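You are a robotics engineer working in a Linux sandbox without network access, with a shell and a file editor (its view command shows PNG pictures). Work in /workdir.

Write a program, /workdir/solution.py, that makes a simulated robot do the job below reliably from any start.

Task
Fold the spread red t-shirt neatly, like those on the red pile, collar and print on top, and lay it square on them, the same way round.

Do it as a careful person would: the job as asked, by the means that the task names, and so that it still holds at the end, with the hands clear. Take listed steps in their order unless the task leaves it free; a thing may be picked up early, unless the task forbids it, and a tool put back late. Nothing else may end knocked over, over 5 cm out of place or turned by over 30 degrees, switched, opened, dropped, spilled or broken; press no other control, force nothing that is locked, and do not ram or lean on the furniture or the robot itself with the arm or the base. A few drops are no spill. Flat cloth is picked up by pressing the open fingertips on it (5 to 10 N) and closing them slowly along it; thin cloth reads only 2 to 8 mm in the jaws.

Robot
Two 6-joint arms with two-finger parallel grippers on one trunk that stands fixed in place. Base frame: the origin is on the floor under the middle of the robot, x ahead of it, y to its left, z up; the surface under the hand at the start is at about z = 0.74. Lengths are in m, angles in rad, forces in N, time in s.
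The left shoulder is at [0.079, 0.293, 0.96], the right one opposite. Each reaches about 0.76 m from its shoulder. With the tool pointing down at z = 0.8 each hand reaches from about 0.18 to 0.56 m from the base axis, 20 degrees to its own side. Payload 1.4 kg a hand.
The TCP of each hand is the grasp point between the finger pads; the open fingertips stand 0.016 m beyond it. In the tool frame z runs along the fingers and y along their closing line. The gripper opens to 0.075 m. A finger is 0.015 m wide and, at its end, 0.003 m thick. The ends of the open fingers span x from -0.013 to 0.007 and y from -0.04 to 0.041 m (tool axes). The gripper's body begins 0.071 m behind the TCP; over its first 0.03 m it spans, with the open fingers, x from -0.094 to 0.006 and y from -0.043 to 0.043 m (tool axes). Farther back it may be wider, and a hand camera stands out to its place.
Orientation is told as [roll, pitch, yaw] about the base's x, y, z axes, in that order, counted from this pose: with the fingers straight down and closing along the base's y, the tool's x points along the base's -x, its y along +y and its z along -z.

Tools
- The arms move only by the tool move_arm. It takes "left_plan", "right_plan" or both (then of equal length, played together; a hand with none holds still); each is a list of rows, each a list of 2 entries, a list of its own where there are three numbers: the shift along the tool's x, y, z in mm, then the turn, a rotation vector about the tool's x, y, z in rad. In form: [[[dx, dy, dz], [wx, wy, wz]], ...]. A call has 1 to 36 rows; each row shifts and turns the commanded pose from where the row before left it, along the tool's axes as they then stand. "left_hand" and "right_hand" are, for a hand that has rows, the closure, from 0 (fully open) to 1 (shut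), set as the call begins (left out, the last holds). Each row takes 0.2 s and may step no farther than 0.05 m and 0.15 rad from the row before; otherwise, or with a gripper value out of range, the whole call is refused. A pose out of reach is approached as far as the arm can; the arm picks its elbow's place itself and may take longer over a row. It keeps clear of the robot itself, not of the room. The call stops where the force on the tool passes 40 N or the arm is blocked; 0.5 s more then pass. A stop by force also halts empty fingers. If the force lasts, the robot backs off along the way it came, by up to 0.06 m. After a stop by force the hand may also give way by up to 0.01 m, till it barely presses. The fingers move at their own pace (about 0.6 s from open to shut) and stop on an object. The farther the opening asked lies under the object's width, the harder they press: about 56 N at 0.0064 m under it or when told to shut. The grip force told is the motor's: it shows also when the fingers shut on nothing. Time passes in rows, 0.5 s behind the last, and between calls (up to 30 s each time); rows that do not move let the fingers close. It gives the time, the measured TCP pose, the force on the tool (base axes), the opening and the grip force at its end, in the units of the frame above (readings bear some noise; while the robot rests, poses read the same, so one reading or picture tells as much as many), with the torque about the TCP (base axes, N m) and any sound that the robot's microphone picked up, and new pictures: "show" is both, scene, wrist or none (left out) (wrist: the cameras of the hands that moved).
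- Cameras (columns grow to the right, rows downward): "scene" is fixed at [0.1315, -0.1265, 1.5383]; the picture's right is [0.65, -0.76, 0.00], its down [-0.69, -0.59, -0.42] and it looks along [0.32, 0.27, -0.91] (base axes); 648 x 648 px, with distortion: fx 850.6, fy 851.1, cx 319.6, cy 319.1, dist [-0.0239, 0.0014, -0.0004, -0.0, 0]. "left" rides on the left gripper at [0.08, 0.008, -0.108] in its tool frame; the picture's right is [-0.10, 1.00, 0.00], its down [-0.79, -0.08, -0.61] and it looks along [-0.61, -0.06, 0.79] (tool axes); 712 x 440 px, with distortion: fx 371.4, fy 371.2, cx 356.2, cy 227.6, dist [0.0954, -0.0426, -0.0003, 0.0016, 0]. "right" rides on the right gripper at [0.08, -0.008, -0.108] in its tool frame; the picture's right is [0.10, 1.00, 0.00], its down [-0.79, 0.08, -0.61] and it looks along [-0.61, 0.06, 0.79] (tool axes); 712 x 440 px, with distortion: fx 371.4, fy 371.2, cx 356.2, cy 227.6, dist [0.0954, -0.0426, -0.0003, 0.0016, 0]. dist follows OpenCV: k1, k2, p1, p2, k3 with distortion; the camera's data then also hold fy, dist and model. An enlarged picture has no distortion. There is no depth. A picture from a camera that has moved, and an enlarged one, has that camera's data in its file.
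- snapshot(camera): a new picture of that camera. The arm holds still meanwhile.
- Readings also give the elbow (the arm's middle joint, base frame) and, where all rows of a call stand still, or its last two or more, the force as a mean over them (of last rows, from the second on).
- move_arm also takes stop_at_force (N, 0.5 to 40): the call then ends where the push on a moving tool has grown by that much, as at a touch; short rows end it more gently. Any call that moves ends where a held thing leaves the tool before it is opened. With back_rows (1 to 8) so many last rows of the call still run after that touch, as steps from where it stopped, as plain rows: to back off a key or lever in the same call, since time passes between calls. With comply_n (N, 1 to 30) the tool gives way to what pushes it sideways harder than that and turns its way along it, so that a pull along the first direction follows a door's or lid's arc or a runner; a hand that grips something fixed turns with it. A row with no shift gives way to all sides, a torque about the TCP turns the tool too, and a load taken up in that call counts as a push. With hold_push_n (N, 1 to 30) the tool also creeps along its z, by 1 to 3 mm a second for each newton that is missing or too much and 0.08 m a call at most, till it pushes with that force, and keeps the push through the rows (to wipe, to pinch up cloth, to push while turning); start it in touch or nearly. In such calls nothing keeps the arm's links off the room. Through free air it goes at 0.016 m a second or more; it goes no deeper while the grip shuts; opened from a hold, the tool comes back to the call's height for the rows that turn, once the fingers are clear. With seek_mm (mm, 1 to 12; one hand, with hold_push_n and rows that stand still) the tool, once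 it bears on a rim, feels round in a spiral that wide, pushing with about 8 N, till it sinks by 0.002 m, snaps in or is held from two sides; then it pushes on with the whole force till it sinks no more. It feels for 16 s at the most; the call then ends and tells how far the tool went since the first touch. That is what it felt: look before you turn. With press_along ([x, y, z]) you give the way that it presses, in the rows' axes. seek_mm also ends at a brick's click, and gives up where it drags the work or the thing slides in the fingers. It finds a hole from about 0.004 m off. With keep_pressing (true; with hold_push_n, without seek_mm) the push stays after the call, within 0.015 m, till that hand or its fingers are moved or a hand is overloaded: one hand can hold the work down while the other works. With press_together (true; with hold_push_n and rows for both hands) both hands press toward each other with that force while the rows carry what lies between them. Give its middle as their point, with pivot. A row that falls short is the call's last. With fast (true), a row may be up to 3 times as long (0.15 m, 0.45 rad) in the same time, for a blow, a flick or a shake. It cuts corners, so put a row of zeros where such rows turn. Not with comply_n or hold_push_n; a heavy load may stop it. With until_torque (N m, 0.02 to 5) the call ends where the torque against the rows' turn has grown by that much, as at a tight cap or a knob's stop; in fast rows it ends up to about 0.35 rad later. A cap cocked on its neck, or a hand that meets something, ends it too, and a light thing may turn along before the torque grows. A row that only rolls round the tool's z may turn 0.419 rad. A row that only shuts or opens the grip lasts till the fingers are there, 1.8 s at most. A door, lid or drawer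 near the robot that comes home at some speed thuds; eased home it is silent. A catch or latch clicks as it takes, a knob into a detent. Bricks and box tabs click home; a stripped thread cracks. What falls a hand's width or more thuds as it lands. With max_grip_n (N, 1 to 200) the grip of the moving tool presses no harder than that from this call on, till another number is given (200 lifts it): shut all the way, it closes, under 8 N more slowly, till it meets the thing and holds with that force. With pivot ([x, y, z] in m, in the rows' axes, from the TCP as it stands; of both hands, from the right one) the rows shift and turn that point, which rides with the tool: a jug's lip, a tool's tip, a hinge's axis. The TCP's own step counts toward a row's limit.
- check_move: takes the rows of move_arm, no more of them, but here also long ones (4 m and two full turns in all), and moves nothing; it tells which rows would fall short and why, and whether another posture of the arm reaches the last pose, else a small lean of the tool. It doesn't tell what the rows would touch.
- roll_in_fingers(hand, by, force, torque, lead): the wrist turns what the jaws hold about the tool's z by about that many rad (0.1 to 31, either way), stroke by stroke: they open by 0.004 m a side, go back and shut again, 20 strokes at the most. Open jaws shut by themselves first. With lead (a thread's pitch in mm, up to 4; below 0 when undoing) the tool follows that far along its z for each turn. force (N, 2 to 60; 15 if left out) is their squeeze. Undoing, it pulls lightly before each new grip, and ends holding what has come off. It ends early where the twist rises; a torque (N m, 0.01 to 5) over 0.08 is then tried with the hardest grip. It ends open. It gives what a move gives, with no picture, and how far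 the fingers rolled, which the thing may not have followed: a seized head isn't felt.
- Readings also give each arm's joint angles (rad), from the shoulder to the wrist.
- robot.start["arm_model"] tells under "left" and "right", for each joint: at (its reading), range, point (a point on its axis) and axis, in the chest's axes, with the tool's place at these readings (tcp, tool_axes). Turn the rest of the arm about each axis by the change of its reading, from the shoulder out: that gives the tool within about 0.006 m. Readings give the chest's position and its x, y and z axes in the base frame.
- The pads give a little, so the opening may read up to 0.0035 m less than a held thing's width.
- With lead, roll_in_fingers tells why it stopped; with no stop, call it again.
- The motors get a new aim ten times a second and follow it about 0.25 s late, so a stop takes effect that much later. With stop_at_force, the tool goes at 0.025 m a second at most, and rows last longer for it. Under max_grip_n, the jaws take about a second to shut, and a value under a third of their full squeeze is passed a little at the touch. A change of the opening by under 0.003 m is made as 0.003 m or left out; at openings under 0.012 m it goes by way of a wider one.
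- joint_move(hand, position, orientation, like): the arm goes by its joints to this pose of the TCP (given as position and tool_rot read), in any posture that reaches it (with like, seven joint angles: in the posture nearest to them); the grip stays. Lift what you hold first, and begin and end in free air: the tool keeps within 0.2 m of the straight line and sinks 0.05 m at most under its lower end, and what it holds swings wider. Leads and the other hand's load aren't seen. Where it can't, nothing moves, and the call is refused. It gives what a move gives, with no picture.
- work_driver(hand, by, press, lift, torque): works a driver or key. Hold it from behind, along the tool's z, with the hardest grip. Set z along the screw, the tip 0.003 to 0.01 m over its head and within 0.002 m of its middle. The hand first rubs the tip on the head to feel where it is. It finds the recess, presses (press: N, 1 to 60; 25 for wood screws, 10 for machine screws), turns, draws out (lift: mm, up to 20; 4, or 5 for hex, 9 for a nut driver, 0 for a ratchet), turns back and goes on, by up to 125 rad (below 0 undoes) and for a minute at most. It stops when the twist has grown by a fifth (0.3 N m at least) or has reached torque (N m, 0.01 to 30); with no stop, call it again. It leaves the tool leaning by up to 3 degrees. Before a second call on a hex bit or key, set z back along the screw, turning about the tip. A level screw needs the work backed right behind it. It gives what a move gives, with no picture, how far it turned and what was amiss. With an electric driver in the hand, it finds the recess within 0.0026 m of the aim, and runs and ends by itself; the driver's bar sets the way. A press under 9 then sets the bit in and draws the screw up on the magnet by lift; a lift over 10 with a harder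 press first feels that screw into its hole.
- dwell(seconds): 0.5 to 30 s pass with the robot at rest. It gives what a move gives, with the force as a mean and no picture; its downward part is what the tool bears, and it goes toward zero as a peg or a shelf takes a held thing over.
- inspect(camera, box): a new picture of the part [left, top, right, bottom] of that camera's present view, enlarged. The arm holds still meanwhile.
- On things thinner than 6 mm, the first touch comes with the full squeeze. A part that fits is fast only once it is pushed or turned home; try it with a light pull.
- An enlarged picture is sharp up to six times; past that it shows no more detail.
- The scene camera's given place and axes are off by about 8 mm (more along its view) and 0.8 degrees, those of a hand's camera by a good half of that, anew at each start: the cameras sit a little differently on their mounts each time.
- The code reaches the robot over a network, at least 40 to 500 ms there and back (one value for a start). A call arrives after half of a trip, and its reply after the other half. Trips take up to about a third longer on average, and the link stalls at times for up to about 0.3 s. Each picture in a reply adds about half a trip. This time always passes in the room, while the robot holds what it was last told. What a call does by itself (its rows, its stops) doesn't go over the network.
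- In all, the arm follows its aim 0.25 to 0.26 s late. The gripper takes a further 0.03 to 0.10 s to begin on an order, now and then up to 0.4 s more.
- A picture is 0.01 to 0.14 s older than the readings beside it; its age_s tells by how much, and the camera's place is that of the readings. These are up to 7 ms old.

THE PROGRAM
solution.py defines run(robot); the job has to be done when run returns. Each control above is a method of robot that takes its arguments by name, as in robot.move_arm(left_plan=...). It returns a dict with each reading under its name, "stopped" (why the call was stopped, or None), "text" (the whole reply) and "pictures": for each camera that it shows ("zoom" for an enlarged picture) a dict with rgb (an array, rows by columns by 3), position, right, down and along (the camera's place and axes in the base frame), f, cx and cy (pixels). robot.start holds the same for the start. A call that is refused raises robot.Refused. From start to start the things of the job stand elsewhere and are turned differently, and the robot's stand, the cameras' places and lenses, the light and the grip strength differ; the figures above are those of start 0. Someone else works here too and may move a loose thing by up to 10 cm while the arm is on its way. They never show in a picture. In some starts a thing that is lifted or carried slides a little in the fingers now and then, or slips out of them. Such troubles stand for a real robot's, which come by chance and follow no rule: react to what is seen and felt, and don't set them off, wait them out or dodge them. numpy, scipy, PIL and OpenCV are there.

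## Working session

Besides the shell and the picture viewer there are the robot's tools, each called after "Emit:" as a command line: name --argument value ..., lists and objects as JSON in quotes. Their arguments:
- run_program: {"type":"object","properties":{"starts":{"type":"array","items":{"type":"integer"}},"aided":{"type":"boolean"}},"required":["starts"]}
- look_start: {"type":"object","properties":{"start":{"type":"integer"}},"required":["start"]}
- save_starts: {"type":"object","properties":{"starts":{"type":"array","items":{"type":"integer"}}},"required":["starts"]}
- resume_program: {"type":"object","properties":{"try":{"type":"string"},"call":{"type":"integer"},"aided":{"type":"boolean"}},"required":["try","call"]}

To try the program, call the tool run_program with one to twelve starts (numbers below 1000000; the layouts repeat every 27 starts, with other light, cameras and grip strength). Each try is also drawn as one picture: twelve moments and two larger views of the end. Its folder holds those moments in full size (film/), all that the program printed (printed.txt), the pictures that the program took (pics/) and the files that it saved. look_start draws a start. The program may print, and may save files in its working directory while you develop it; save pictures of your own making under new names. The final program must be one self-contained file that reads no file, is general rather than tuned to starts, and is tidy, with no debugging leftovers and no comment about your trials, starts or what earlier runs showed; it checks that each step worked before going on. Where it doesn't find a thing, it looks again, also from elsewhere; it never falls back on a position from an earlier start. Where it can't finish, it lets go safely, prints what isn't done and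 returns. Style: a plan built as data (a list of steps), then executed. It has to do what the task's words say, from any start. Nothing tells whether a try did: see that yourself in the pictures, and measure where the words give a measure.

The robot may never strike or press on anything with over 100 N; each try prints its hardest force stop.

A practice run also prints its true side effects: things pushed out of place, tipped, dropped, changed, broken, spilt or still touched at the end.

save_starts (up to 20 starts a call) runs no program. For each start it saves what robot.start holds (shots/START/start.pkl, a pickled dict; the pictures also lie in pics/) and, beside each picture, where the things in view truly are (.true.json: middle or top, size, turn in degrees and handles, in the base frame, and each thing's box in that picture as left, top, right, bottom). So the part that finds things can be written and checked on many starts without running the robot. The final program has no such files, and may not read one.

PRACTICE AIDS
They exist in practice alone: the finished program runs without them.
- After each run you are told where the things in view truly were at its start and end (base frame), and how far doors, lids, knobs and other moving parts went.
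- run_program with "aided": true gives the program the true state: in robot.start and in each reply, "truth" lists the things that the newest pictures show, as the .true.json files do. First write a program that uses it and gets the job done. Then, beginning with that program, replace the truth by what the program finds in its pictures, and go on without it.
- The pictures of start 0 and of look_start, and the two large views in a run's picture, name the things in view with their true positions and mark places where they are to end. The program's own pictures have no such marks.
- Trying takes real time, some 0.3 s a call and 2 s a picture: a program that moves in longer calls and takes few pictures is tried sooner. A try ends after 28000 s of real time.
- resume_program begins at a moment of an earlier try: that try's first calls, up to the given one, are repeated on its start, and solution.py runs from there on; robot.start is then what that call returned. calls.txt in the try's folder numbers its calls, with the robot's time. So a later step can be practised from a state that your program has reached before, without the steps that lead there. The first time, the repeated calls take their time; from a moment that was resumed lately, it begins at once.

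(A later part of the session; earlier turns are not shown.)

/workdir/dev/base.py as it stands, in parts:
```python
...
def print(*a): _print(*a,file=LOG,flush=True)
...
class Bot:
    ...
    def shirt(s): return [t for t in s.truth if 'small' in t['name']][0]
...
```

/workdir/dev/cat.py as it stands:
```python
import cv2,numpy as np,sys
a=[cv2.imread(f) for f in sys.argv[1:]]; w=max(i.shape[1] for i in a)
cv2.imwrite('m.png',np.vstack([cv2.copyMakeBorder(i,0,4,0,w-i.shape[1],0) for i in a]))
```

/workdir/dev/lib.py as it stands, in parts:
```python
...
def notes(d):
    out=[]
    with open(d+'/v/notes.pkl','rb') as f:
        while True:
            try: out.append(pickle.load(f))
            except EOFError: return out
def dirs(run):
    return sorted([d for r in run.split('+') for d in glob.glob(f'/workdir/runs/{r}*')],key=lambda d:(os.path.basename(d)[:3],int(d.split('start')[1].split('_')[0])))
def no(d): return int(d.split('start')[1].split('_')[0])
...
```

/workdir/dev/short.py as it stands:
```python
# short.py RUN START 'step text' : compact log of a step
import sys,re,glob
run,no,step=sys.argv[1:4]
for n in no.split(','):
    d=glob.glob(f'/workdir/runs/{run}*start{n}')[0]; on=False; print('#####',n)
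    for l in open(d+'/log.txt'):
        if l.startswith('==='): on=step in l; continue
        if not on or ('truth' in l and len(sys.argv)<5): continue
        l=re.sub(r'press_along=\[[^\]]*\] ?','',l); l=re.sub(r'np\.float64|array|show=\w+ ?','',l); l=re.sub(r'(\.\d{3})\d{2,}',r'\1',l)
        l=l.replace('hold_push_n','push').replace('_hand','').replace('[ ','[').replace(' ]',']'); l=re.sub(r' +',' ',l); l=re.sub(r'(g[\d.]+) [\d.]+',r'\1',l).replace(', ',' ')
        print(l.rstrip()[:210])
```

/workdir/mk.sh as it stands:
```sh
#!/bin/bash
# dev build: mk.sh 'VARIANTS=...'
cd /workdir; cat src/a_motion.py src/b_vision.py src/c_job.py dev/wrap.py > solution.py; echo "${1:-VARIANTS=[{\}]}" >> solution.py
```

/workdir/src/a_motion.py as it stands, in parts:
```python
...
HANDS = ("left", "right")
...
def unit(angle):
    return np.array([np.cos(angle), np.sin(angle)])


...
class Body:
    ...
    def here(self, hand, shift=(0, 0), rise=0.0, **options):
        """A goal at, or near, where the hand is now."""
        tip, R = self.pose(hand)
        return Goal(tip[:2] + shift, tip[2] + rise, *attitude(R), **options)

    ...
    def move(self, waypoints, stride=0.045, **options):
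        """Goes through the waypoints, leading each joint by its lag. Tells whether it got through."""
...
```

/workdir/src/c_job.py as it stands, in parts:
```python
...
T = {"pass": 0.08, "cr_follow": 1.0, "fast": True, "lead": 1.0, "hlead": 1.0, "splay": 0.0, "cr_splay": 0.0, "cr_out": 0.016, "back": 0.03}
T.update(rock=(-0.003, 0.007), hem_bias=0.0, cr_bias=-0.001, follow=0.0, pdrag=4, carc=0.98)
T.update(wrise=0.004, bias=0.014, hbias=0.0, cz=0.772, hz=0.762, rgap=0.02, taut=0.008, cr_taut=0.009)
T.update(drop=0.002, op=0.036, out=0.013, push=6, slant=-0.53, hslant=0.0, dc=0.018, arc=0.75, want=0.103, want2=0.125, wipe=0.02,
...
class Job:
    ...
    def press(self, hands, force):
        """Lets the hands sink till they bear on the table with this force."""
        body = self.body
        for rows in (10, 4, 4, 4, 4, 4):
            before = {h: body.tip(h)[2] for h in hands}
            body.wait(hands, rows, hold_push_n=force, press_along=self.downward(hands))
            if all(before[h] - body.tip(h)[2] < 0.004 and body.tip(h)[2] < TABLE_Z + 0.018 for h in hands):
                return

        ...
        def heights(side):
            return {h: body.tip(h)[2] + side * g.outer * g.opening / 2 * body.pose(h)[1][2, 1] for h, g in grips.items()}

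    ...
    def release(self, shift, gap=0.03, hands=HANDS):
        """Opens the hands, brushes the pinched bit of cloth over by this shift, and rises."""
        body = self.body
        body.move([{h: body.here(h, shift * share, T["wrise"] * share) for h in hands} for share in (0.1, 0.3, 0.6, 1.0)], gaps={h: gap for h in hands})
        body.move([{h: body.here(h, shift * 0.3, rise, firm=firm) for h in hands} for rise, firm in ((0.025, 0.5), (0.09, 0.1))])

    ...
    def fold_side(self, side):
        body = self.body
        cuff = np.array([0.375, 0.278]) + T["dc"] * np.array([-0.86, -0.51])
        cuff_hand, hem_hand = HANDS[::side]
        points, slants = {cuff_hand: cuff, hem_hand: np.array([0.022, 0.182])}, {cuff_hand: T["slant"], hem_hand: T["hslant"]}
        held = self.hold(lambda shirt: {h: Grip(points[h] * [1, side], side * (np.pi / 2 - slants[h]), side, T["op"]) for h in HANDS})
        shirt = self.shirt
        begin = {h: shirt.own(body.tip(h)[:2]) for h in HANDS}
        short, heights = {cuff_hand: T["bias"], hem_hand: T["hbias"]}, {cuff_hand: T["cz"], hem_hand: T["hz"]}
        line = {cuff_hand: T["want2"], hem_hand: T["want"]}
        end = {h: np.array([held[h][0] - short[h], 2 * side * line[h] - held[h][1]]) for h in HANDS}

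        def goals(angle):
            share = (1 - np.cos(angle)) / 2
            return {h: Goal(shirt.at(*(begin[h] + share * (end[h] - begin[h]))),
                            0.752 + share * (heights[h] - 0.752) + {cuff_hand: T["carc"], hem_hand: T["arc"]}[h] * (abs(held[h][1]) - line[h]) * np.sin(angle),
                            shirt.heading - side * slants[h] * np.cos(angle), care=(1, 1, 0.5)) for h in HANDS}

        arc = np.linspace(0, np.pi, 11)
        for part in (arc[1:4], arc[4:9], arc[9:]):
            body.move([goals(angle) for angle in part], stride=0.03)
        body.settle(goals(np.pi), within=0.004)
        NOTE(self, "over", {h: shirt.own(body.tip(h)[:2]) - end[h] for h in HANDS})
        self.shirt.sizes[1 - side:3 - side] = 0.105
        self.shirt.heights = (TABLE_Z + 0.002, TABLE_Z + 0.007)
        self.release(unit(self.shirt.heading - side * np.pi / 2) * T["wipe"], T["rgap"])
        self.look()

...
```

View /workdir/dev/m.png

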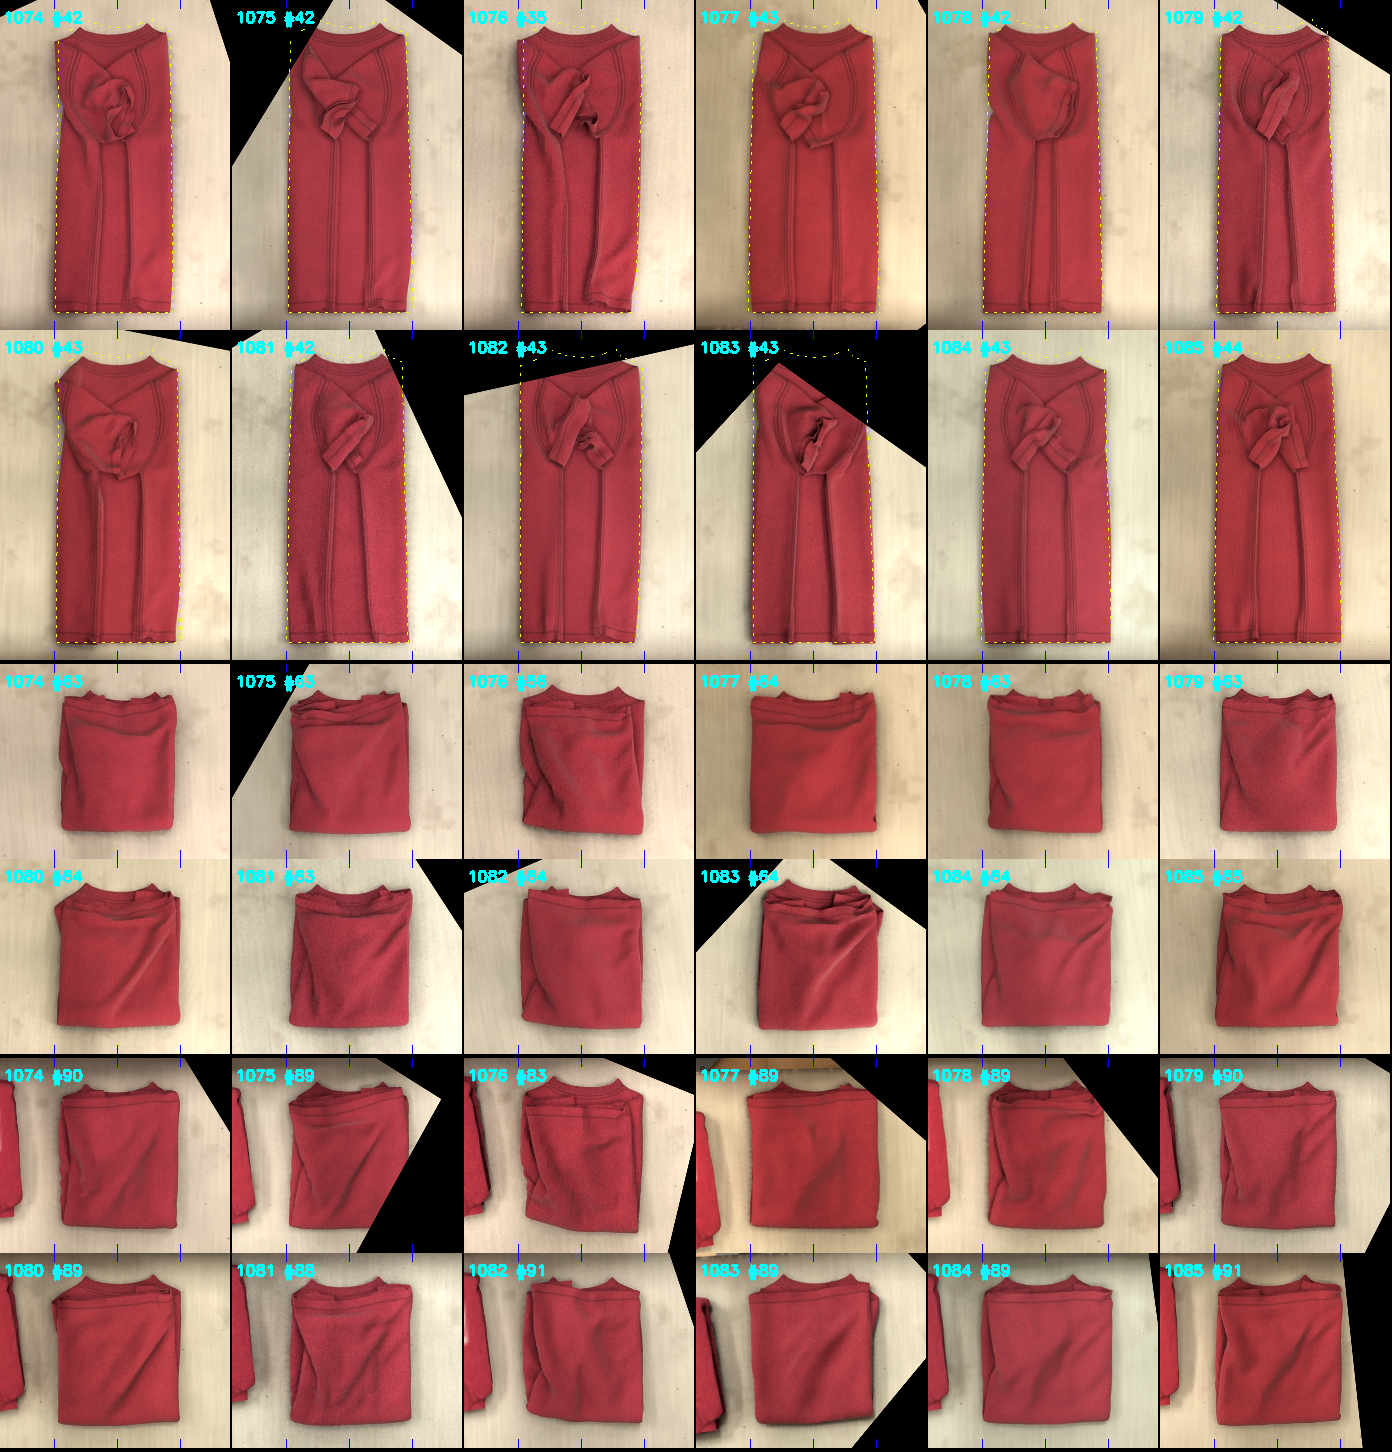

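```bash
cd /workdir/dev && BARE=1 python3 stage.py 028 'slide the shirt into place for its hem' look last 6 0.00115 0.24,0.53,-0.13,0.13 && cp m.png m1.png && python3 stage.py 028 'for its left side' look last 6 0.0022 0.0,0.53,-0.15,0.34 && cp m.png m2.png && python3 cat.py m1.png m2.png; python3 short.py 028 1080 'fold the left' | cut -c1-260; python3 fstat.py 028
```

```text
##### 1080
#32 [78.6] n=18 left=0.52 right=0.52 l [0.594 0.21 0.764] a[0.53 -0.05 0.34] F[-6 1 0] g0.036 | r [0.259 0.118 0.765] a[-0.04 -0.05 -0.1] F[-5 -7 2] g0.0356
 * hover {'right': ((0.95) ([0.001 0.003])) 'left': ((1.0) ([0.  0.005]))} shirt [0.24 -0.058 0.02 1. 1. 0.107 0.103]
#33 [80.1] n=3 l [0.597 0.219 0.756] a[0.55 -0.06 0.31] F[-4 0 1] g0.036 | r [0.259 0.124 0.756] a[-0.08 -0.05 -0.14] F[-5 -8 1] g0.0356
#34 [82.7] n=10 push=6 l [0.598 0.219 0.748] a[0.55 -0.06 0.3] F[-8 0 6] g0.0361 | r [0.257 0.124 0.741] a[-0.07 -0.05 -0.14] F[1 0 5] g0.0356
#35 [84.1] n=4 push=6 l [0.598 0.219 0.748] a[0.55 -0.06 0.3] F[-8 0 7] g0.0361 | r [0.257 0.124 0.741] a[-0.07 -0.04 -0.14] F[3 4 6] g0.0356
#36 [85.5] n=4 push=6 left=1.0 right=1.0 l [0.616 0.21 0.748] a[0.55 -0.08 0.32] F[-5 2 7] g0.002 | r [0.256 0.117 0.742] a[-0.08 -0.02 -0.15] F[3 5 7] g0.002
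 * pinched 0.7466 {'left': ([0.392 0.251]) 'right': ([0.029 0.166])} {'left': ([0.373 0.25]) 'right': ([0.02  0.161])} shirt [0.23 -0.049 0.022 1. 1. 0.107 0.103]
#37 [87.9] n=7 l [0.614 0.16 0.833] a[0.32 -0.08 0.51] F[9 -3 -2] g0.002 | r [0.251 0.091 0.767] a[0.02 -0.01 -0.01] F[2 5 -2] g0.002
#38 [91.2] n=12 l [0.604 -0.02 0.841] a[-0.41 -0.02 0.72] F[5 -2 0] g0.002 | r [0.249 0.005 0.779] a[0.02 -0.01 -0. ] F[1 2 0] g0.002
#39 [93.4] n=8 l [0.602 -0.049 0.776] a[-0.54 -0.07 0.73] F[-10 5 2] g0.002 | r [0.248 -0.003 0.76] a[-0.02 0.09 -0.16] F[0 1 1] g0.002
#40 [95.3] n=6 l [0.6 -0.047 0.77] a[-0.53 -0.07 0.72] F[-6 3 0] g0.002 | r [0.248 -0.004 0.76] a[-0.01 0.09 -0.17] F[2 2 -2] g0.002
 * over {'left': ([0.001 0. ]) 'right': ([-0.001 0. ])} shirt [0.23 -0.049 0.022 1. 1. 0.107 0.103]
#41 [96.8] n=4 left=0.73 right=0.73 l [0.597 -0.069 0.771] a[-0.55 -0.09 0.77] F[-2 1 1] g0.02 | r [0.247 -0.024 0.764] a[-0.02 0.09 -0.17] F[1 2 -2] g0.02
#42 [98.0] n=3 l [0.597 -0.077 0.861] a[-0.58 -0.15 0.84] F[6 -4 -1] g0.02 | r [0.247 -0.031 0.854] a[-0.04 0.16 -0.13] F[-2 1 -2] g0.02
#43 [101.5] n=14 l [0.333 0.44 0.953] a[-1.1 -0. -0.01] F[1 0 0] g0.02 | r [0.331 -0.44 0.949] a[1.1 0. 0.] F[-3 2 -2] g0.02
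 * look 0.8145 shirt [0.235 -0.05 0.022 0.106 0.1 0.106 0.1 ]
fold the right : cuff truth before pinch | pinched | over | look ; neck pinched/look; held; tip at pinched
1074 cuff [384.746 265.848] [388.167 252.684] [366.73   -5.621] [373.148 -18.918] neck [488.831  -6.018] [486.099   0.109] [482.324   5.281] held [374. 251.] tip [379. 248.] hem [10.918 29.139] fit [93.383 88.908]
1075 cuff [371.037 270.868] [377.098 254.891] [367.083  -4.149] [364.125 -15.161] neck [482.06    2.288] [482.056   3.288] [478.045   6.273] held [374. 248.] tip [369. 256.] hem [ 4.938 33.474] fit [103.754  95.304]
1076 cuff [389.415 266.2  ] [391.034 256.131] [362.155  -3.961] [358.096 -31.827] neck [490.139  -6.814] [485.597   5.367] [480.828  11.552] held [374. 251.] tip [388. 249.] hem [16.314 33.175] fit [ 94.969 104.585]
1077 cuff [381.282 261.791] [385.041 251.698] [359.923  -2.772] [353.372 -25.621] neck [473.698 -13.508] [473.914  -4.51 ] [470.059   1.584] held [375. 251.] tip [385. 250.] hem [-4.131 40.983] fit [104.873  93.174]
1078 cuff [388.037 267.637] [387.723 260.644] [377.92  -2.18] [384.419 -13.483] neck [481.77   -7.846] [478.178   1.324] [475.316   4.456] held [373. 249.] tip [385. 249.] hem [ 2.331 37.713] fit [99.175 92.397]
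1079 cuff [396.023 253.662] [404.704 241.43 ] [378.874 -17.981] [377.585 -28.95 ] neck [488.81  -21.872] [486.179  -7.798] [481.339  -1.669] held [374. 249.] tip [396. 242.] hem [11.054 31.708] fit [97.616 92.068]
1080 cuff [384.025 269.176] [388.899 260.107] [374.126 -10.714] [372.695 -41.697] neck [483.227  -4.232] [483.339   3.767] [479.409   8.822] held [375. 253.] tip [381. 252.] hem [ 4.775 38.435] fit [103.342 100.976]
1081 cuff [393.899 266.015] [404.956 264.354] [406.244  -5.734] [408.795 -23.664] neck [494.325  -7.032] [494.08    0.964] [490.958   4.87 ] held [378. 249.] tip [380. 246.] hem [14.341 50.267] fit [100.191  90.147]
1082 cuff [388.646 271.771] [394.224 259.569] [362.512  10.524] [354.028  -3.188] neck [486.122  -2.798] [484.577  10.264] [479.824  17.434] held [374. 251.] tip [396. 247.] hem [14.492 44.692] fit [ 98.025 100.526]
1083 cuff [398.469 270.385] [407.542 257.435] [382.904  12.295] [381.043 -12.716] neck [496.997  -4.071] [496.924   8.928] [492.886  15.906] held [378. 250.] tip [396. 247.] hem [13.737 41.243] fit [98.148 94.567]
1084 cuff [388.488 267.142] [392.468 257.134] [371.967   9.175] [374.922 -12.831] neck [486.944  -2.057] [484.954   2.947] [478.966   8.959] held [375. 250.] tip [389. 252.] hem [ 1.034 42.926] fit [104.026  98.398]
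1085 cuff [386.297 265.262] [389.446 247.094] [373.346  11.59 ] [377.483  14.399] neck [484.469  -9.662] [479.851  -1.436] [475.092   3.794] held [379. 248.] tip [385. 247.] hem [ 2.84 52.07] fit [108.772  92.64 ]
fold the left : cuff truth before pinch | pinched | over | look ; neck pinched/look; held; tip at pinched
1074 cuff [396.208 264.394] [400.096 258.321] [373.182  -4.222] [375.995 -14.276] neck [493.105  -9.465] [492.255  -1.448] [487.368   4.645] held [375. 250.] tip [385. 249.] hem [ 8.031 44.613] fit [107.249 100.435]
1075 cuff [390.6   269.959] [401.595 271.008] [375.835  -6.11 ] [386.812  -1.061] neck [487.825  -3.609] [486.78    6.387] [483.757  11.373] held [375. 253.] tip [384. 248.] hem [ 9.632 38.253] fit [105.699 101.819]
1076 cuff [397.595 257.747] [395.331 251.842] [383.515   8.126] [389.066  -2.13 ] neck [483.307 -21.327] [482.752 -11.292] [477.156  -2.035] held [378. 250.] tip [382. 242.] hem [ 3.022 28.014] fit [102.478  99.143]
1077 cuff [379.932 267.022] [380.911 262.018] [350.818   2.142] [347.734 -17.845] neck [478.779  -7.396] [473.83    4.625] [471.842   7.634] held [372. 249.] tip [389. 245.] hem [-2.023 40.626] fit [112.05  102.792]
1078 cuff [383.795 265.926] [390.842 267.754] [383.063  -8.138] [378.86 -57.05] neck [482.082  -8.571] [478.304   0.525] [474.428   5.622] held [374. 253.] tip [377. 249.] hem [ 0.989 34.259] fit [106.919  95.851]
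1079 cuff [385.222 271.763] [386.165 266.752] [388.114  -3.288] [382.945 -18.23 ] neck [483.13   -2.361] [480.21    4.672] [479.232   6.683] held [375. 251.] tip [371. 249.] hem [ 3.602 42.06 ] fit [104.604  97.049]
1080 cuff [395.452 260.569] [400.229 250.46 ] [373.305 -16.008] [375.082 -26.05 ] neck [488.365 -14.562] [485.544  -6.498] [483.611  -3.454] held [373. 250.] tip [392. 251.] hem [ 8.483 41.108] fit [105.674 100.318]
1081 cuff [396.372 266.662] [404.001 251.47 ] [383.546 -11.106] [385.177 -26.151] neck [494.66   -7.834] [492.882   1.212] [491.931   3.236] held [374. 250.] tip [389. 249.] hem [18.541 33.871] fit [107.889 100.216]
1082 cuff [383.46  255.343] [384.177 245.319] [385.141  -3.808] [388.055  -6.892] neck [474.71  -20.344] [471.852 -15.262] [469.023  -9.179] held [380. 250.] tip [370. 244.] hem [-3.912 35.195] fit [104.514 104.31 ]
1083 cuff [396.734 259.654] [400.788 252.685] [385.763  -3.439] [382.863 -16.461] neck [496.844 -13.582] [494.79   -6.598] [490.752  -1.629] held [377. 250.] tip [382. 252.] hem [13.434 37.692] fit [103.808 102.789]
1084 cuff [388.183 261.702] [393.067 252.639] [365.793  -4.034] [359.627 -16.956] neck [479.656 -15.486] [479.771  -6.487] [476.835  -1.449] held [374. 251.] tip [384. 249.] hem [ 5.37  43.566] fit [110.519 102.633]
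1085 cuff [390.502 265.353] [393.157 256.245] [368.165  -5.994] [367.822 -14.988] neck [491.228  -6.676] [487.421  -1.527] [483.614   3.621] held [375. 251.] tip [391. 258.] hem [10.527 36.64 ] fit [109.402 101.151]
```

View /workdir/dev/m.png

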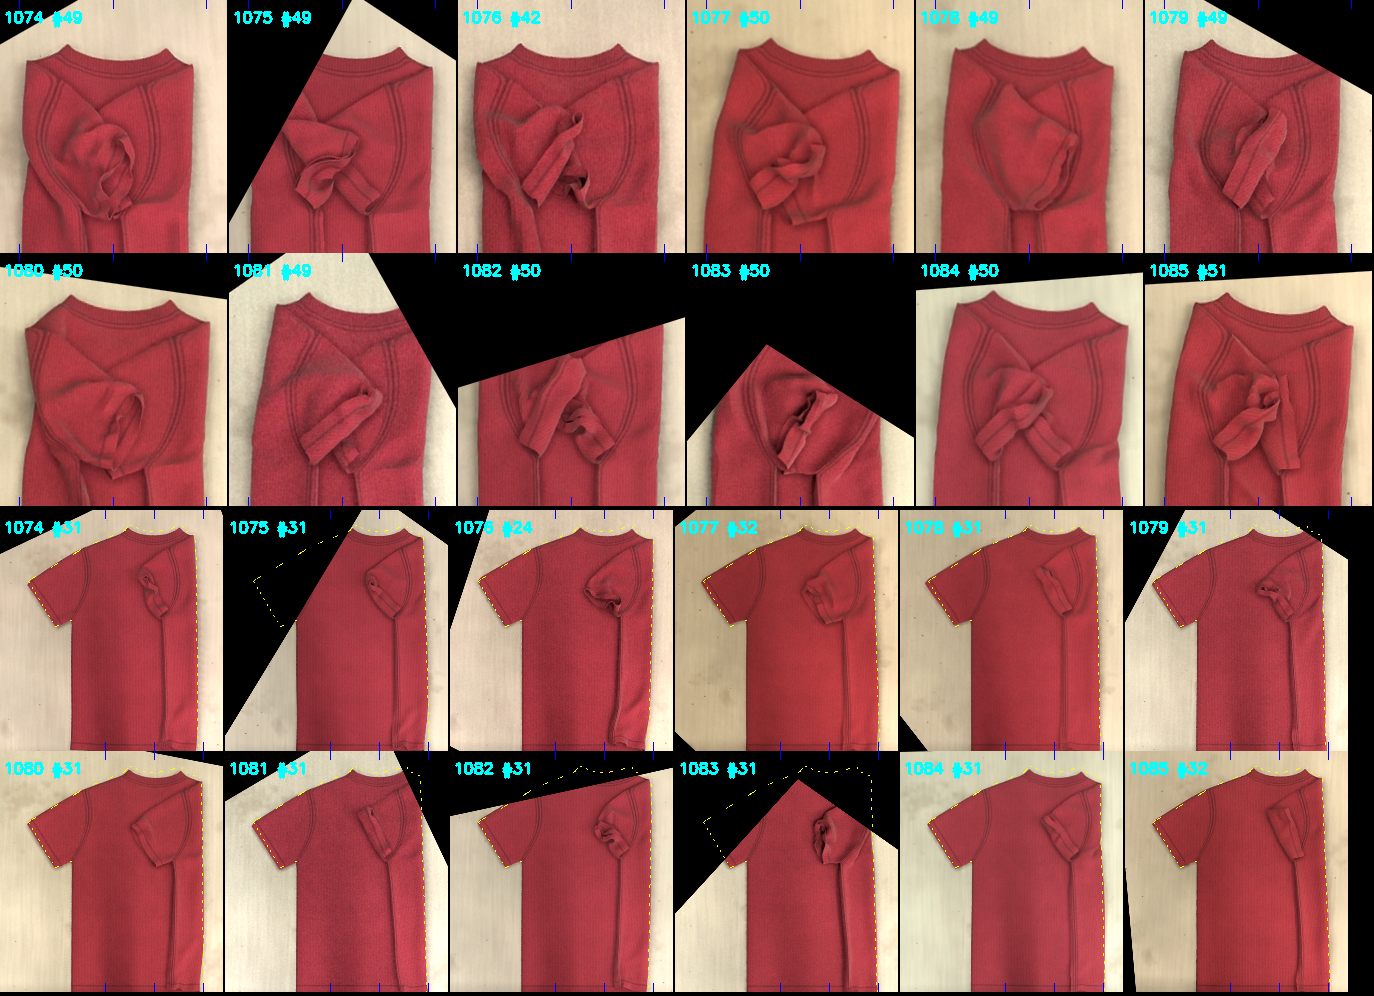

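```bash
cd /workdir/dev && cat > tstat.py <<'EOF'
import sys
from lib import *
print('top z over the support (mm) at the last look of each step')
for d in dirs(sys.argv[1]):
    cur=''; got={}
    for nt in notes(d):
        if nt['what'].startswith('==='): cur=nt['what'][4:]
        elif nt['what'] in('look','laid','end') and nt['truth'].get('small red t-shirt'): got[cur]=nt['truth']['small red t-shirt']
    print(no(d),' '.join(f"{k[:14]}:{int(round(1000*(t['top_z']-(0.74 if t['centre'][2]<0.78 else 0.781))))}/{int(round(1000*(t['centre'][2]-(0.74 if t['centre'][2]<0.78 else 0.781))))}" for k,t in got.items() if 'slide' not in k))
EOF
python3 tstat.py 028; python3 tstat.py 027; cat ../shots/0/pics/*scene.true.json | head -c 1500; cat lib.py
```

```text
top z over the support (mm) at the last look of each step
1074 fold the right:43/5 fold the left :45/8 fold the hem u:45/14 turn the folde:39/12 lay the shirt :40/15 inspect:40/15
1075 fold the right:38/5 fold the left :46/8 fold the hem u:48/13 turn the folde:45/12 lay the shirt :39/14 inspect:39/13
1076 fold the right:45/5 fold the left :44/8 fold the hem u:49/13 turn the folde:50/12 lay the shirt :35/13 inspect:35/13
1077 fold the right:45/5 fold the left :45/7 fold the hem u:38/12 turn the folde:38/11 lay the shirt :33/13 inspect:33/12
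1078 fold the right:34/5 fold the left :36/8 fold the hem u:43/13 turn the folde:39/12 lay the shirt :39/14 inspect:39/14
1079 fold the right:43/5 fold the left :50/8 fold the hem u:46/13 turn the folde:42/12 lay the shirt :41/16 inspect:40/16
1080 fold the right:22/4 fold the left :33/7 fold the hem u:38/12 turn the folde:33/11 lay the shirt :44/13 inspect:44/13
1081 fold the right:35/5 fold the left :38/8 fold the hem u:45/13 turn the folde:44/12 lay the shirt :37/15 inspect:37/15
1082 fold the right:36/5 fold the left :49/7 fold the hem u:46/13 turn the folde:44/12 lay the shirt :34/14 inspect:33/14
1083 fold the right:41/5 fold the left :41/8 fold the hem u:39/12 turn the folde:32/11 lay the shirt :37/15 inspect:37/14
1084 fold the right:42/5 fold the left :44/7 fold the hem u:42/13 turn the folde:39/12 lay the shirt :37/13 inspect:37/12
1085 fold the right:39/5 fold the left :42/7 fold the hem u:41/13 turn the folde:38/11 lay the shirt :33/12 inspect:33/12
top z over the support (mm) at the last look of each step
1062 fold the right:39/5 fold the left :46/8 fold the hem u:37/13 turn the folde:34/12 lay the shirt :32/14 inspect:32/14
1063 fold the right:45/5 fold the left :34/7 fold the hem u:43/13 turn the folde:37/12 lay the shirt :37/12
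1064 fold the right:41/5 fold the left :42/7 fold the hem u:40/13 turn the folde:38/12 lay the shirt :35/13 inspect:35/13
1065 fold the right:24/5 fold the left :41/8 fold the hem u:34/13 turn the folde:33/11 lay the shirt :36/14 inspect:36/14
1066 fold the right:39/6 fold the left :43/8
1067 fold the right:36/5 fold the left :34/8 fold the hem u:41/14 turn the folde:41/13 lay the shirt :40/14 inspect:39/13
1068 fold the right:42/5 fold the left :34/8
1069 fold the right:40/5 fold the left :46/8 fold the hem u:48/14 turn the folde:47/13 lay the shirt :41/15 inspect:41/15
1070 fold the right:28/4 fold the left :33/7 fold the hem u:53/14 turn the folde:49/12 lay the shirt :49/12
1071 fold the right:36/5 fold the left :43/7 fold the hem u:46/13 turn the folde:37/12 lay the shirt :33/10 inspect:32/9
1072 fold the right:37/5 fold the left :35/7 fold the hem u:45/13 turn the folde:41/12 lay the shirt :32/12 inspect:32/12
1073 fold the right:26/5 fold the left :37/7 fold the hem u:50/13 turn the folde:47/12 lay the shirt :36/14 inspect:36/14
{"time_s": 0.0, "things": [{"name": "small red t-shirt", "centre": [0.491, 0.054, 0.742], "corners": [[0.581, -0.235, 0.743], [0.653, 0.309, 0.743], [0.257, 0.268, 0.743], [0.21, -0.093, 0.742]], "top_z": 0.747, "own_corners": [[0.21, -0.093, 0.742], [0.257, 0.268, 0.743], [0.653, 0.309, 0.743], [0.581, -0.235, 0.743]], "lies_open": 1.0, "neck": [0.713, 0.025, 0.742], "box": [99, 74, 513, 601]}, {"name": "folded red t-shirt", "centre": [0.333, -0.411, 0.771], "size": [0.215, 0.244, 0.021], "yaw": -89.0, "tilt": 0, "foot_top_z": [0.761, 0.781]}, {"name": "folded red t-shirt", "centre": [0.33, -0.407, 0.75], "size": [0.215, 0.244, 0.021], "yaw": -91.0, "tilt": 0, "foot_top_z": [0.738, 0.762]}]}import sys,glob,pickle,json,os,numpy as np,cv2
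SRC={}
def code(path='/workdir/solution.py'):
    g={'__name__':'sol'}; exec(open(path).read(),g); return g
def notes(d):
    out=[]
    with open(d+'/v/notes.pkl','rb') as f:
        while True:
            try: out.append(pickle.load(f))
            except EOFError: return out
def dirs(run):
    return sorted([d for r in run.split('+') for d in glob.glob(f'/workdir/runs/{r}*')],key=lambda d:(os.path.basename(d)[:3],int(d.split('start')[1].split('_')[0])))
def no(d): return int(d.split('start')[1].split('_')[0])
def reading(d,n):
    r=pickle.load(open(f'{d}/v/{n:03d}.pkl','rb'))
    for k,p in r['pictures'].items(): p['rgb']=cv2.imread(f'{d}/v/{n:03d}_{k}.png')[:,:,::-1]
    return r
class Fake:
    def __init__(s,d): s.start=pickle.load(open(f'/workdir/shots/{no(d)%27}/start.pkl','rb'))
def eyes(g,d,note=None):
    b=g['Body'](Fake(d)); e=g['Eyes'](b)
    if note:
        e.errors=note['errors']
        for h,a in b.planner.arms.items(): a.offset=e.errors[h][6:]
    return e
def views(e,d,n):
    e.body.reading=reading(d,n); vs=e.views()
    for v in vs: v.rgb=e.body.reading['pictures'][v.name]['rgb']
    return vs
def shape(g,s): return g[s[0]](s[1],s[2])
def rect(v,origin,heading,box,z,res=0.0015):
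    # picture with +along upward, +across leftward
    a=np.arange(box[1],box[0],-res); c=np.arange(box[3],box[2],-res)
    A,C=np.meshgrid(a,c,indexing='ij'); u=np.array([np.cos(heading),np.sin(heading)]); w=np.array([-u[1],u[0]])
    P=origin+A[...,None]*u+C[...,None]*w
    px,dep=v.project(np.dstack([P,np.full(A.shape,z)])); px=np.float32(np.clip(px,-9999,9999)); px[dep<0.02]=-99
    im=cv2.remap(np.ascontiguousarray(v.rgb[:,:,::-1]),px[...,0],px[...,1],cv2.INTER_LINEAR)
    return im,P
def bright(im):
    red=(im[...,2].astype(float)-im[...,1])/(im[...,2]+8.)>0.36
    k=170/np.percentile(im[...,2][red],70) if red.sum()>100 else 1
    return np.clip(im*k,0,255).astype(np.uint8)
def tile(ims,cols,out='/workdir/dev/m.png'):
    h=max(i.shape[0] for i in ims); w=max(i.shape[1] for i in ims)
    ims=[cv2.copyMakeBorder(i,0,h-i.shape[0],0,w-i.shape[1]+2,0) for i in ims]
    while len(ims)%cols: ims.append(ims[0]*0)
    cv2.imwrite(out,np.vstack([np.hstack(ims[i:i+cols]) for i in range(0,len(ims),cols)]))
```

```bash
cd /workdir && python3 - <<'EOF'
import re
s=open('src/c_job.py').read()
s=s.replace('''heights = {cuff_hand: T["bias"], hem_hand: T["hbias"]}, {cuff_hand: T["cz"], hem_hand: T["hz"]}''','''heights = {cuff_hand: T["bias"], hem_hand: T["hbias"]}, {cuff_hand: T["cz"][side > 0], hem_hand: T["hz"]}''')
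s=s.replace('''0.752 + share * (heights[h] - 0.752) + {cuff_hand: T["carc"], hem_hand: T["arc"]}[h] * (abs(held[h][1]) - line[h]) * np.sin(angle),''',
'''0.752 + share * (heights[h] - 0.752) + {cuff_hand: T["apex"] - 0.25, hem_hand: T["hapex"] - 0.162}[h] * np.sin(angle) + abs(held[h][1]) * np.sin(angle),''')
s=s.replace('''self.release(unit(self.shirt.heading - side * np.pi / 2) * T["wipe"], T["rgap"])''','''self.release({h: unit(self.shirt.heading - side * np.pi / 2) * (T["cwipe"] if h == cuff_hand else T["wipe"]) for h in HANDS}, T["rgap"])''')
s=s.replace('''        body = self.body
        body.move([{h: body.here(h, shift * share, T["wrise"] * share) for h in hands} for share in (0.1, 0.3, 0.6, 1.0)], gaps={h: gap for h in hands})
        body.move([{h: body.here(h, shift * 0.3, rise, firm=firm) for h in hands} for rise, firm in ((0.025, 0.5), (0.09, 0.1))])''',
'''        body = self.body
        shift = shift if isinstance(shift, dict) else dict.fromkeys(hands, shift)
        body.move([{h: body.here(h, shift[h] * share, T["wrise"] * share) for h in hands} for share in (0.1, 0.3, 0.6, 1.0)], gaps={h: gap for h in hands})
        body.move([{h: body.here(h, shift[h] * 0.3, rise, firm=firm) for h in hands} for rise, firm in ((0.025, 0.5), (0.09, 0.1))])''')
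s=s.replace('cz=0.772,','cz=(0.772, 0.772), apex=0.1225, hapex=0.044, cwipe=0.02,')
open('src/c_job.py','w').write(s)
EOF
cat > /tmp/v.txt <<'EOF'
VARIANTS={}
H=(0.772,0.772); L=(0.762,0.768)
for i,(w,a,z,c) in enumerate([(.113,.120,H,.02),(.113,.123,L,.02),(.113,.123,L,.04),(.109,.115,H,.02),(.109,.118,L,.02),(.109,.118,L,.04),(.117,.126,L,.04),(.117,.1225,H,.04),(.105,.113,L,.02),(.105,.113,L,.035),(.113,.113,L,.04),(.109,.125,L,.03)]):
    VARIANTS[1086+i]=dict(want2=w,apex=a,cz=z,cwipe=c,bias=0.008,plan=lambda P:P[:5])
EOF
./mk.sh "$(cat /tmp/v.txt)" && OMP_NUM_THREADS=1 python3 dev/mock2.py 0 2>&1 | grep -E "Not|Error|start|cpu|File|MOCK" | uniq; cat dev/mock2.py
```

```text
== start 0
cpu 6.5 sim 304
# kinematic dry run with a fake, ideal Eyes
import sys,pickle,json,numpy as np,time
sys.path.insert(0,'dev')
from mock import Mock
src=open('solution.py').read()
for no in map(int,sys.argv[1:]):
    g={'__name__':'sol'}; exec(src,g); g['startno']=lambda:no
    m=Mock(no); T=m.start.pop('truth')+json.load(open(f'shots/{no%27}/pics/000_scene.true.json'))['things']
    t=[t for t in T if 'small' in t['name']][0]; c=np.array(t['own_corners']); hm=(c[0]+c[1])/2; u=np.array(t['neck'])-hm
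    p=([t['centre'][:2] for t in T if 'folded' in t['name']]+[[0.332,-0.511]])[0]
    E=g['Eyes']; m.start['pictures']={}
    def search(self,views,e,reach,swing,others=()):
        if isinstance(e,g['Shirt']) and reach>0.3: return e.changed([hm[0],hm[1],np.arctan2(u[1],u[0]),*e.sizes])
        if isinstance(e,g['Packet']) and reach>0.25: return e.changed([*p,0,*e.sizes])
        return e
    E.search=search; E.refine=lambda s,v,sh,*a,**k:(sh,1.0); E.calibrate=lambda s,v,sh,o:(sh,0.001); E.views=lambda s:[type('V',(),{'name':h}) for h in ('left','right')]
    PL=g['Planner']; _route=PL.route
    def route(self,way,q,stride):
        out=_route(self,way,q,stride)
        for h,go in way[-1].items():
            tip,R=self.pose(out[-1],h); e=np.linalg.norm(tip-go.tip); a=g['wrap'](g['attitude'](R)-go.angles)
            if (go.firm>=0.5 and e>0.003) or abs(a[0])>0.2 or (go.care[1]>10 and abs(a[1])>0.02): print('      !! miss',h,go.tip,round(e,4),a.round(2))
        for h,go in way[-1].items():
            a=g['attitude'](self.pose(out[-1],h)[1]); el=self.joints(out[-1],h)[2]
            if go.firm>=0.5 and (el<0.85 or np.abs(a-go.angles)[1:].max()>0.3): print('      !! strain',h,go.tip,'elbow',round(el,2),'att',a.round(2),'want',go.angles.round(2))
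        B=[self.arms[h].place(self.joints(np.array(out),h))[2] for h in g['HANDS']]; r=g['RADII']
        d=(np.linalg.norm(B[0][:,:,None]-B[1][:,None],axis=-1)-r[:,None]-r[None]).min()
        if d<0.036: print('      !! arms near',round(d,3))
        return out
    PL.route=route
    print('== start',no); t0=time.process_time(); g['run'](m); print('cpu',round(time.process_time()-t0,1),'sim',round(m.t))
```

Emit:
run_program --starts '[1086,1087,1088,1089,1090,1091,1092,1093,1094,1095,1096,1097]' --aided true

```text
start 1086: the program ran to its end; ended at 116 s after 43 calls; force stops 0; side effects: none; picture: runs/029_start1086/film.png
truly, at the start (base frame, m): small red t-shirt middle [0.481, 0.003, 0.742], its own corners (two of the hem, then the upper outer ends) [[0.243, -0.207, 0.742], [0.203, 0.155, 0.743], [0.577, 0.29, 0.743], [0.638, -0.256, 0.743]], the middle of its top edge [0.704, 0.028, 0.742], 100% lying open; folded red t-shirt middle [0.332, -0.461, 0.771], turned -89.0 degrees; folded red t-shirt middle [0.329, -0.458, 0.75], turned -91.0 degrees
truly, at the end (base frame, m): small red t-shirt middle [0.479, -0.051, 0.748], its own corners (two of the hem, then the upper outer ends) [[0.251, -0.065, 0.763], [0.219, -0.025, 0.758], [0.622, -0.087, 0.756], [0.59, -0.002, 0.755]], the middle of its top edge [0.699, -0.038, 0.742], 50% lying open; folded red t-shirt middle [0.332, -0.461, 0.771], turned -89.0 degrees; folded red t-shirt middle [0.329, -0.458, 0.75], turned -91.0 degrees

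start 1087: the program ran to its end; ended at 100 s after 42 calls; force stops 0; side effects: none; picture: runs/029_start1087/film.png
truly, at the start (base frame, m): small red t-shirt middle [0.454, -0.003, 0.742], its own corners (two of the hem, then the upper outer ends) [[0.221, -0.218, 0.742], [0.172, 0.143, 0.743], [0.544, 0.286, 0.743], [0.616, -0.258, 0.743]], the middle of its top edge [0.676, 0.027, 0.742], 100% lying open; folded red t-shirt middle [0.332, -0.461, 0.771], turned -89.0 degrees; folded red t-shirt middle [0.329, -0.458, 0.75], turned -91.0 degrees
truly, at the end (base frame, m): small red t-shirt middle [0.483, -0.043, 0.746], its own corners (two of the hem, then the upper outer ends) [[0.231, -0.081, 0.751], [0.232, -0.012, 0.754], [0.59, -0.096, 0.758], [0.585, 0.011, 0.75]], the middle of its top edge [0.706, -0.041, 0.742], 53% lying open; folded red t-shirt middle [0.332, -0.461, 0.771], turned -89.0 degrees; folded red t-shirt middle [0.329, -0.458, 0.75], turned -91.0 degrees

start 1088: the program ran to its end; ended at 126 s after 51 calls; force stops 0; side effects: none; picture: runs/029_start1088/film.png
truly, at the start (base frame, m): small red t-shirt middle [0.51, 0.151, 0.742], its own corners (two of the hem, then the upper outer ends) [[0.228, 0.006, 0.742], [0.278, 0.367, 0.743], [0.673, 0.405, 0.743], [0.598, -0.139, 0.743]], the middle of its top edge [0.732, 0.12, 0.742], 100% lying open; folded red t-shirt middle [0.382, -0.361, 0.771], turned -89.0 degrees; folded red t-shirt middle [0.379, -0.358, 0.75], turned -91.0 degrees
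truly, at the end (base frame, m): small red t-shirt middle [0.499, -0.048, 0.746], its own corners (two of the hem, then the upper outer ends) [[0.249, -0.092, 0.765], [0.246, -0.015, 0.752], [0.605, -0.112, 0.758], [0.62, 0.015, 0.751]], the middle of its top edge [0.72, -0.044, 0.742], 54% lying open; folded red t-shirt middle [0.382, -0.361, 0.771], turned -89.0 degrees; folded red t-shirt middle [0.379, -0.358, 0.75], turned -91.0 degrees

start 1089: the program ran to its end; ended at 115 s after 43 calls; force stops 0; side effects: none; picture: runs/029_start1089/film.png
truly, at the start (base frame, m): small red t-shirt middle [0.516, 0.024, 0.742], its own corners (two of the hem, then the upper outer ends) [[0.252, -0.152, 0.742], [0.261, 0.212, 0.743], [0.65, 0.295, 0.743], [0.636, -0.254, 0.743]], the middle of its top edge [0.74, 0.018, 0.742], 100% lying open; folded red t-shirt middle [0.382, -0.411, 0.771], turned -89.0 degrees; folded red t-shirt middle [0.379, -0.408, 0.75], turned -91.0 degrees
truly, at the end (base frame, m): small red t-shirt middle [0.485, -0.041, 0.747], its own corners (two of the hem, then the upper outer ends) [[0.231, -0.071, 0.755], [0.232, -0.01, 0.759], [0.597, -0.111, 0.769], [0.595, 0.035, 0.757]], the middle of its top edge [0.709, -0.037, 0.742], 49% lying open; folded red t-shirt middle [0.382, -0.411, 0.771], turned -89.0 degrees; folded red t-shirt middle [0.379, -0.408, 0.75], turned -91.0 degrees

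start 1090: the program ran to its end; ended at 108 s after 42 calls; force stops 0; side effects: none; picture: runs/029_start1090/film.png
truly, at the start (base frame, m): small red t-shirt middle [0.477, 0.038, 0.742], its own corners (two of the hem, then the upper outer ends) [[0.24, -0.173, 0.742], [0.198, 0.19, 0.743], [0.572, 0.325, 0.743], [0.634, -0.221, 0.743]], the middle of its top edge [0.699, 0.063, 0.742], 100% lying open; folded red t-shirt middle [0.332, -0.461, 0.771], turned -89.0 degrees; folded red t-shirt middle [0.329, -0.458, 0.75], turned -91.0 degrees
truly, at the end (base frame, m): small red t-shirt middle [0.488, -0.042, 0.747], its own corners (two of the hem, then the upper outer ends) [[0.234, -0.083, 0.751], [0.237, -0.019, 0.757], [0.598, -0.097, 0.763], [0.591, 0.019, 0.758]], the middle of its top edge [0.712, -0.038, 0.742], 53% lying open; folded red t-shirt middle [0.332, -0.461, 0.771], turned -89.0 degrees; folded red t-shirt middle [0.329, -0.458, 0.75], turned -91.0 degrees

start 1091: the program ran to its end; ended at 113 s after 41 calls; force stops 0; side effects: none; picture: runs/029_start1091/film.png
truly, at the start (base frame, m): small red t-shirt middle [0.451, 0.067, 0.742], its own corners (two of the hem, then the upper outer ends) [[0.168, -0.077, 0.742], [0.22, 0.284, 0.743], [0.615, 0.32, 0.743], [0.538, -0.223, 0.743]], the middle of its top edge [0.673, 0.035, 0.742], 100% lying open; folded red t-shirt middle [0.332, -0.411, 0.771], turned -89.0 degrees; folded red t-shirt middle [0.329, -0.408, 0.75], turned -91.0 degrees
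truly, at the end (base frame, m): small red t-shirt middle [0.507, -0.04, 0.747], its own corners (two of the hem, then the upper outer ends) [[0.258, -0.073, 0.756], [0.254, -0.023, 0.756], [0.626, -0.1, 0.761], [0.622, 0.028, 0.755]], the middle of its top edge [0.728, -0.03, 0.742], 52% lying open; folded red t-shirt middle [0.332, -0.411, 0.771], turned -89.0 degrees; folded red t-shirt middle [0.329, -0.408, 0.75], turned -91.0 degrees

start 1092: the program ran to its end; ended at 103 s after 41 calls; force stops 0; side effects: none; picture: runs/029_start1092/film.png
truly, at the start (base frame, m): small red t-shirt middle [0.49, -0.033, 0.742], its own corners (two of the hem, then the upper outer ends) [[0.274, -0.266, 0.742], [0.198, 0.09, 0.743], [0.556, 0.262, 0.743], [0.672, -0.275, 0.743]], the middle of its top edge [0.709, 0.014, 0.742], 100% lying open; folded red t-shirt middle [0.332, -0.511, 0.771], turned -89.0 degrees; folded red t-shirt middle [0.329, -0.508, 0.75], turned -91.0 degrees
truly, at the end (base frame, m): small red t-shirt middle [0.475, -0.043, 0.747], its own corners (two of the hem, then the upper outer ends) [[0.225, -0.1, 0.753], [0.216, -0.01, 0.758], [0.599, -0.088, 0.758], [0.575, 0.014, 0.75]], the middle of its top edge [0.698, -0.027, 0.742], 54% lying open; folded red t-shirt middle [0.332, -0.511, 0.771], turned -89.0 degrees; folded red t-shirt middle [0.329, -0.508, 0.75], turned -91.0 degrees

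start 1093: the program ran to its end; ended at 99 s after 41 calls; force stops 0; side effects: none; picture: runs/029_start1093/film.png
truly, at the start (base frame, m): small red t-shirt middle [0.432, 0.043, 0.742], its own corners (two of the hem, then the upper outer ends) [[0.173, -0.141, 0.742], [0.171, 0.224, 0.743], [0.558, 0.318, 0.743], [0.56, -0.231, 0.743]], the middle of its top edge [0.656, 0.044, 0.742], 100% lying open; folded red t-shirt middle [0.332, -0.461, 0.771], turned -89.0 degrees; folded red t-shirt middle [0.329, -0.458, 0.75], turned -91.0 degrees
truly, at the end (base frame, m): small red t-shirt middle [0.498, -0.039, 0.747], its own corners (two of the hem, then the upper outer ends) [[0.241, -0.081, 0.756], [0.245, 0.003, 0.759], [0.591, -0.087, 0.762], [0.616, -0.007, 0.756]], the middle of its top edge [0.719, -0.04, 0.742], 53% lying open; folded red t-shirt middle [0.332, -0.461, 0.771], turned -89.0 degrees; folded red t-shirt middle [0.329, -0.458, 0.75], turned -91.0 degrees

start 1094: the program ran to its end; ended at 107 s after 43 calls; force stops 0; side effects: none; picture: runs/029_start1094/film.png
truly, at the start (base frame, m): small red t-shirt middle [0.469, 0.01, 0.742], its own corners (two of the hem, then the upper outer ends) [[0.198, -0.154, 0.742], [0.222, 0.209, 0.743], [0.614, 0.276, 0.743], [0.577, -0.272, 0.743]], the middle of its top edge [0.692, -0.005, 0.742], 100% lying open; folded red t-shirt middle [0.332, -0.461, 0.771], turned -89.0 degrees; folded red t-shirt middle [0.329, -0.458, 0.75], turned -91.0 degrees
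truly, at the end (base frame, m): small red t-shirt middle [0.49, -0.048, 0.748], its own corners (two of the hem, then the upper outer ends) [[0.25, -0.072, 0.75], [0.224, -0.01, 0.759], [0.621, -0.1, 0.767], [0.582, 0.003, 0.755]], the middle of its top edge [0.715, -0.034, 0.742], 48% lying open; folded red t-shirt middle [0.332, -0.461, 0.771], turned -89.0 degrees; folded red t-shirt middle [0.329, -0.458, 0.75], turned -91.0 degrees

start 1095: the program ran to its end; ended at 89 s after 36 calls; force stops 0; side effects: none; picture: runs/029_start1095/film.png
truly, at the start (base frame, m): small red t-shirt middle [0.493, 0.04, 0.742], its own corners (two of the hem, then the upper outer ends) [[0.231, -0.139, 0.742], [0.236, 0.226, 0.743], [0.624, 0.312, 0.743], [0.616, -0.237, 0.743]], the middle of its top edge [0.717, 0.036, 0.742], 100% lying open; folded red t-shirt middle [0.332, -0.461, 0.771], turned -89.0 degrees; folded red t-shirt middle [0.329, -0.458, 0.75], turned -91.0 degrees
truly, at the end (base frame, m): small red t-shirt middle [0.485, -0.029, 0.748], its own corners (two of the hem, then the upper outer ends) [[0.229, -0.087, 0.755], [0.236, -0.009, 0.757], [0.579, -0.095, 0.764], [0.602, 0.032, 0.759]], the middle of its top edge [0.71, -0.018, 0.742], 51% lying open; folded red t-shirt middle [0.332, -0.461, 0.771], turned -89.0 degrees; folded red t-shirt middle [0.329, -0.458, 0.75], turned -91.0 degrees

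start 1096: the program ran to its end; ended at 113 s after 41 calls; force stops 0; side effects: none; picture: runs/029_start1096/film.png
truly, at the start (base frame, m): small red t-shirt middle [0.449, 0.035, 0.742], its own corners (two of the hem, then the upper outer ends) [[0.199, -0.161, 0.742], [0.18, 0.203, 0.743], [0.561, 0.316, 0.743], [0.59, -0.232, 0.743]], the middle of its top edge [0.673, 0.047, 0.742], 100% lying open; folded red t-shirt middle [0.332, -0.461, 0.771], turned -89.0 degrees; folded red t-shirt middle [0.329, -0.458, 0.75], turned -91.0 degrees
truly, at the end (base frame, m): small red t-shirt middle [0.491, -0.042, 0.746], its own corners (two of the hem, then the upper outer ends) [[0.239, -0.092, 0.752], [0.241, -0.011, 0.757], [0.602, -0.1, 0.756], [0.598, 0.013, 0.751]], the middle of its top edge [0.715, -0.035, 0.742], 54% lying open; folded red t-shirt middle [0.332, -0.461, 0.771], turned -89.0 degrees; folded red t-shirt middle [0.329, -0.458, 0.75], turned -91.0 degrees

start 1097: the program ran to its end; ended at 106 s after 44 calls; force stops 0; side effects: none; picture: runs/029_start1097/film.png
truly, at the start (base frame, m): small red t-shirt middle [0.492, 0.136, 0.742], its own corners (two of the hem, then the upper outer ends) [[0.241, -0.058, 0.742], [0.224, 0.306, 0.743], [0.606, 0.416, 0.743], [0.632, -0.132, 0.743]], the middle of its top edge [0.716, 0.147, 0.742], 100% lying open; folded red t-shirt middle [0.332, -0.361, 0.771], turned -89.0 degrees; folded red t-shirt middle [0.329, -0.358, 0.75], turned -91.0 degrees
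truly, at the end (base frame, m): small red t-shirt middle [0.49, -0.05, 0.746], its own corners (two of the hem, then the upper outer ends) [[0.243, -0.078, 0.757], [0.239, -0.016, 0.758], [0.612, -0.109, 0.76], [0.6, 0.018, 0.756]], the middle of its top edge [0.712, -0.055, 0.742], 52% lying open; folded red t-shirt middle [0.332, -0.361, 0.771], turned -89.0 degrees; folded red t-shirt middle [0.329, -0.358, 0.75], turned -91.0 degrees
```

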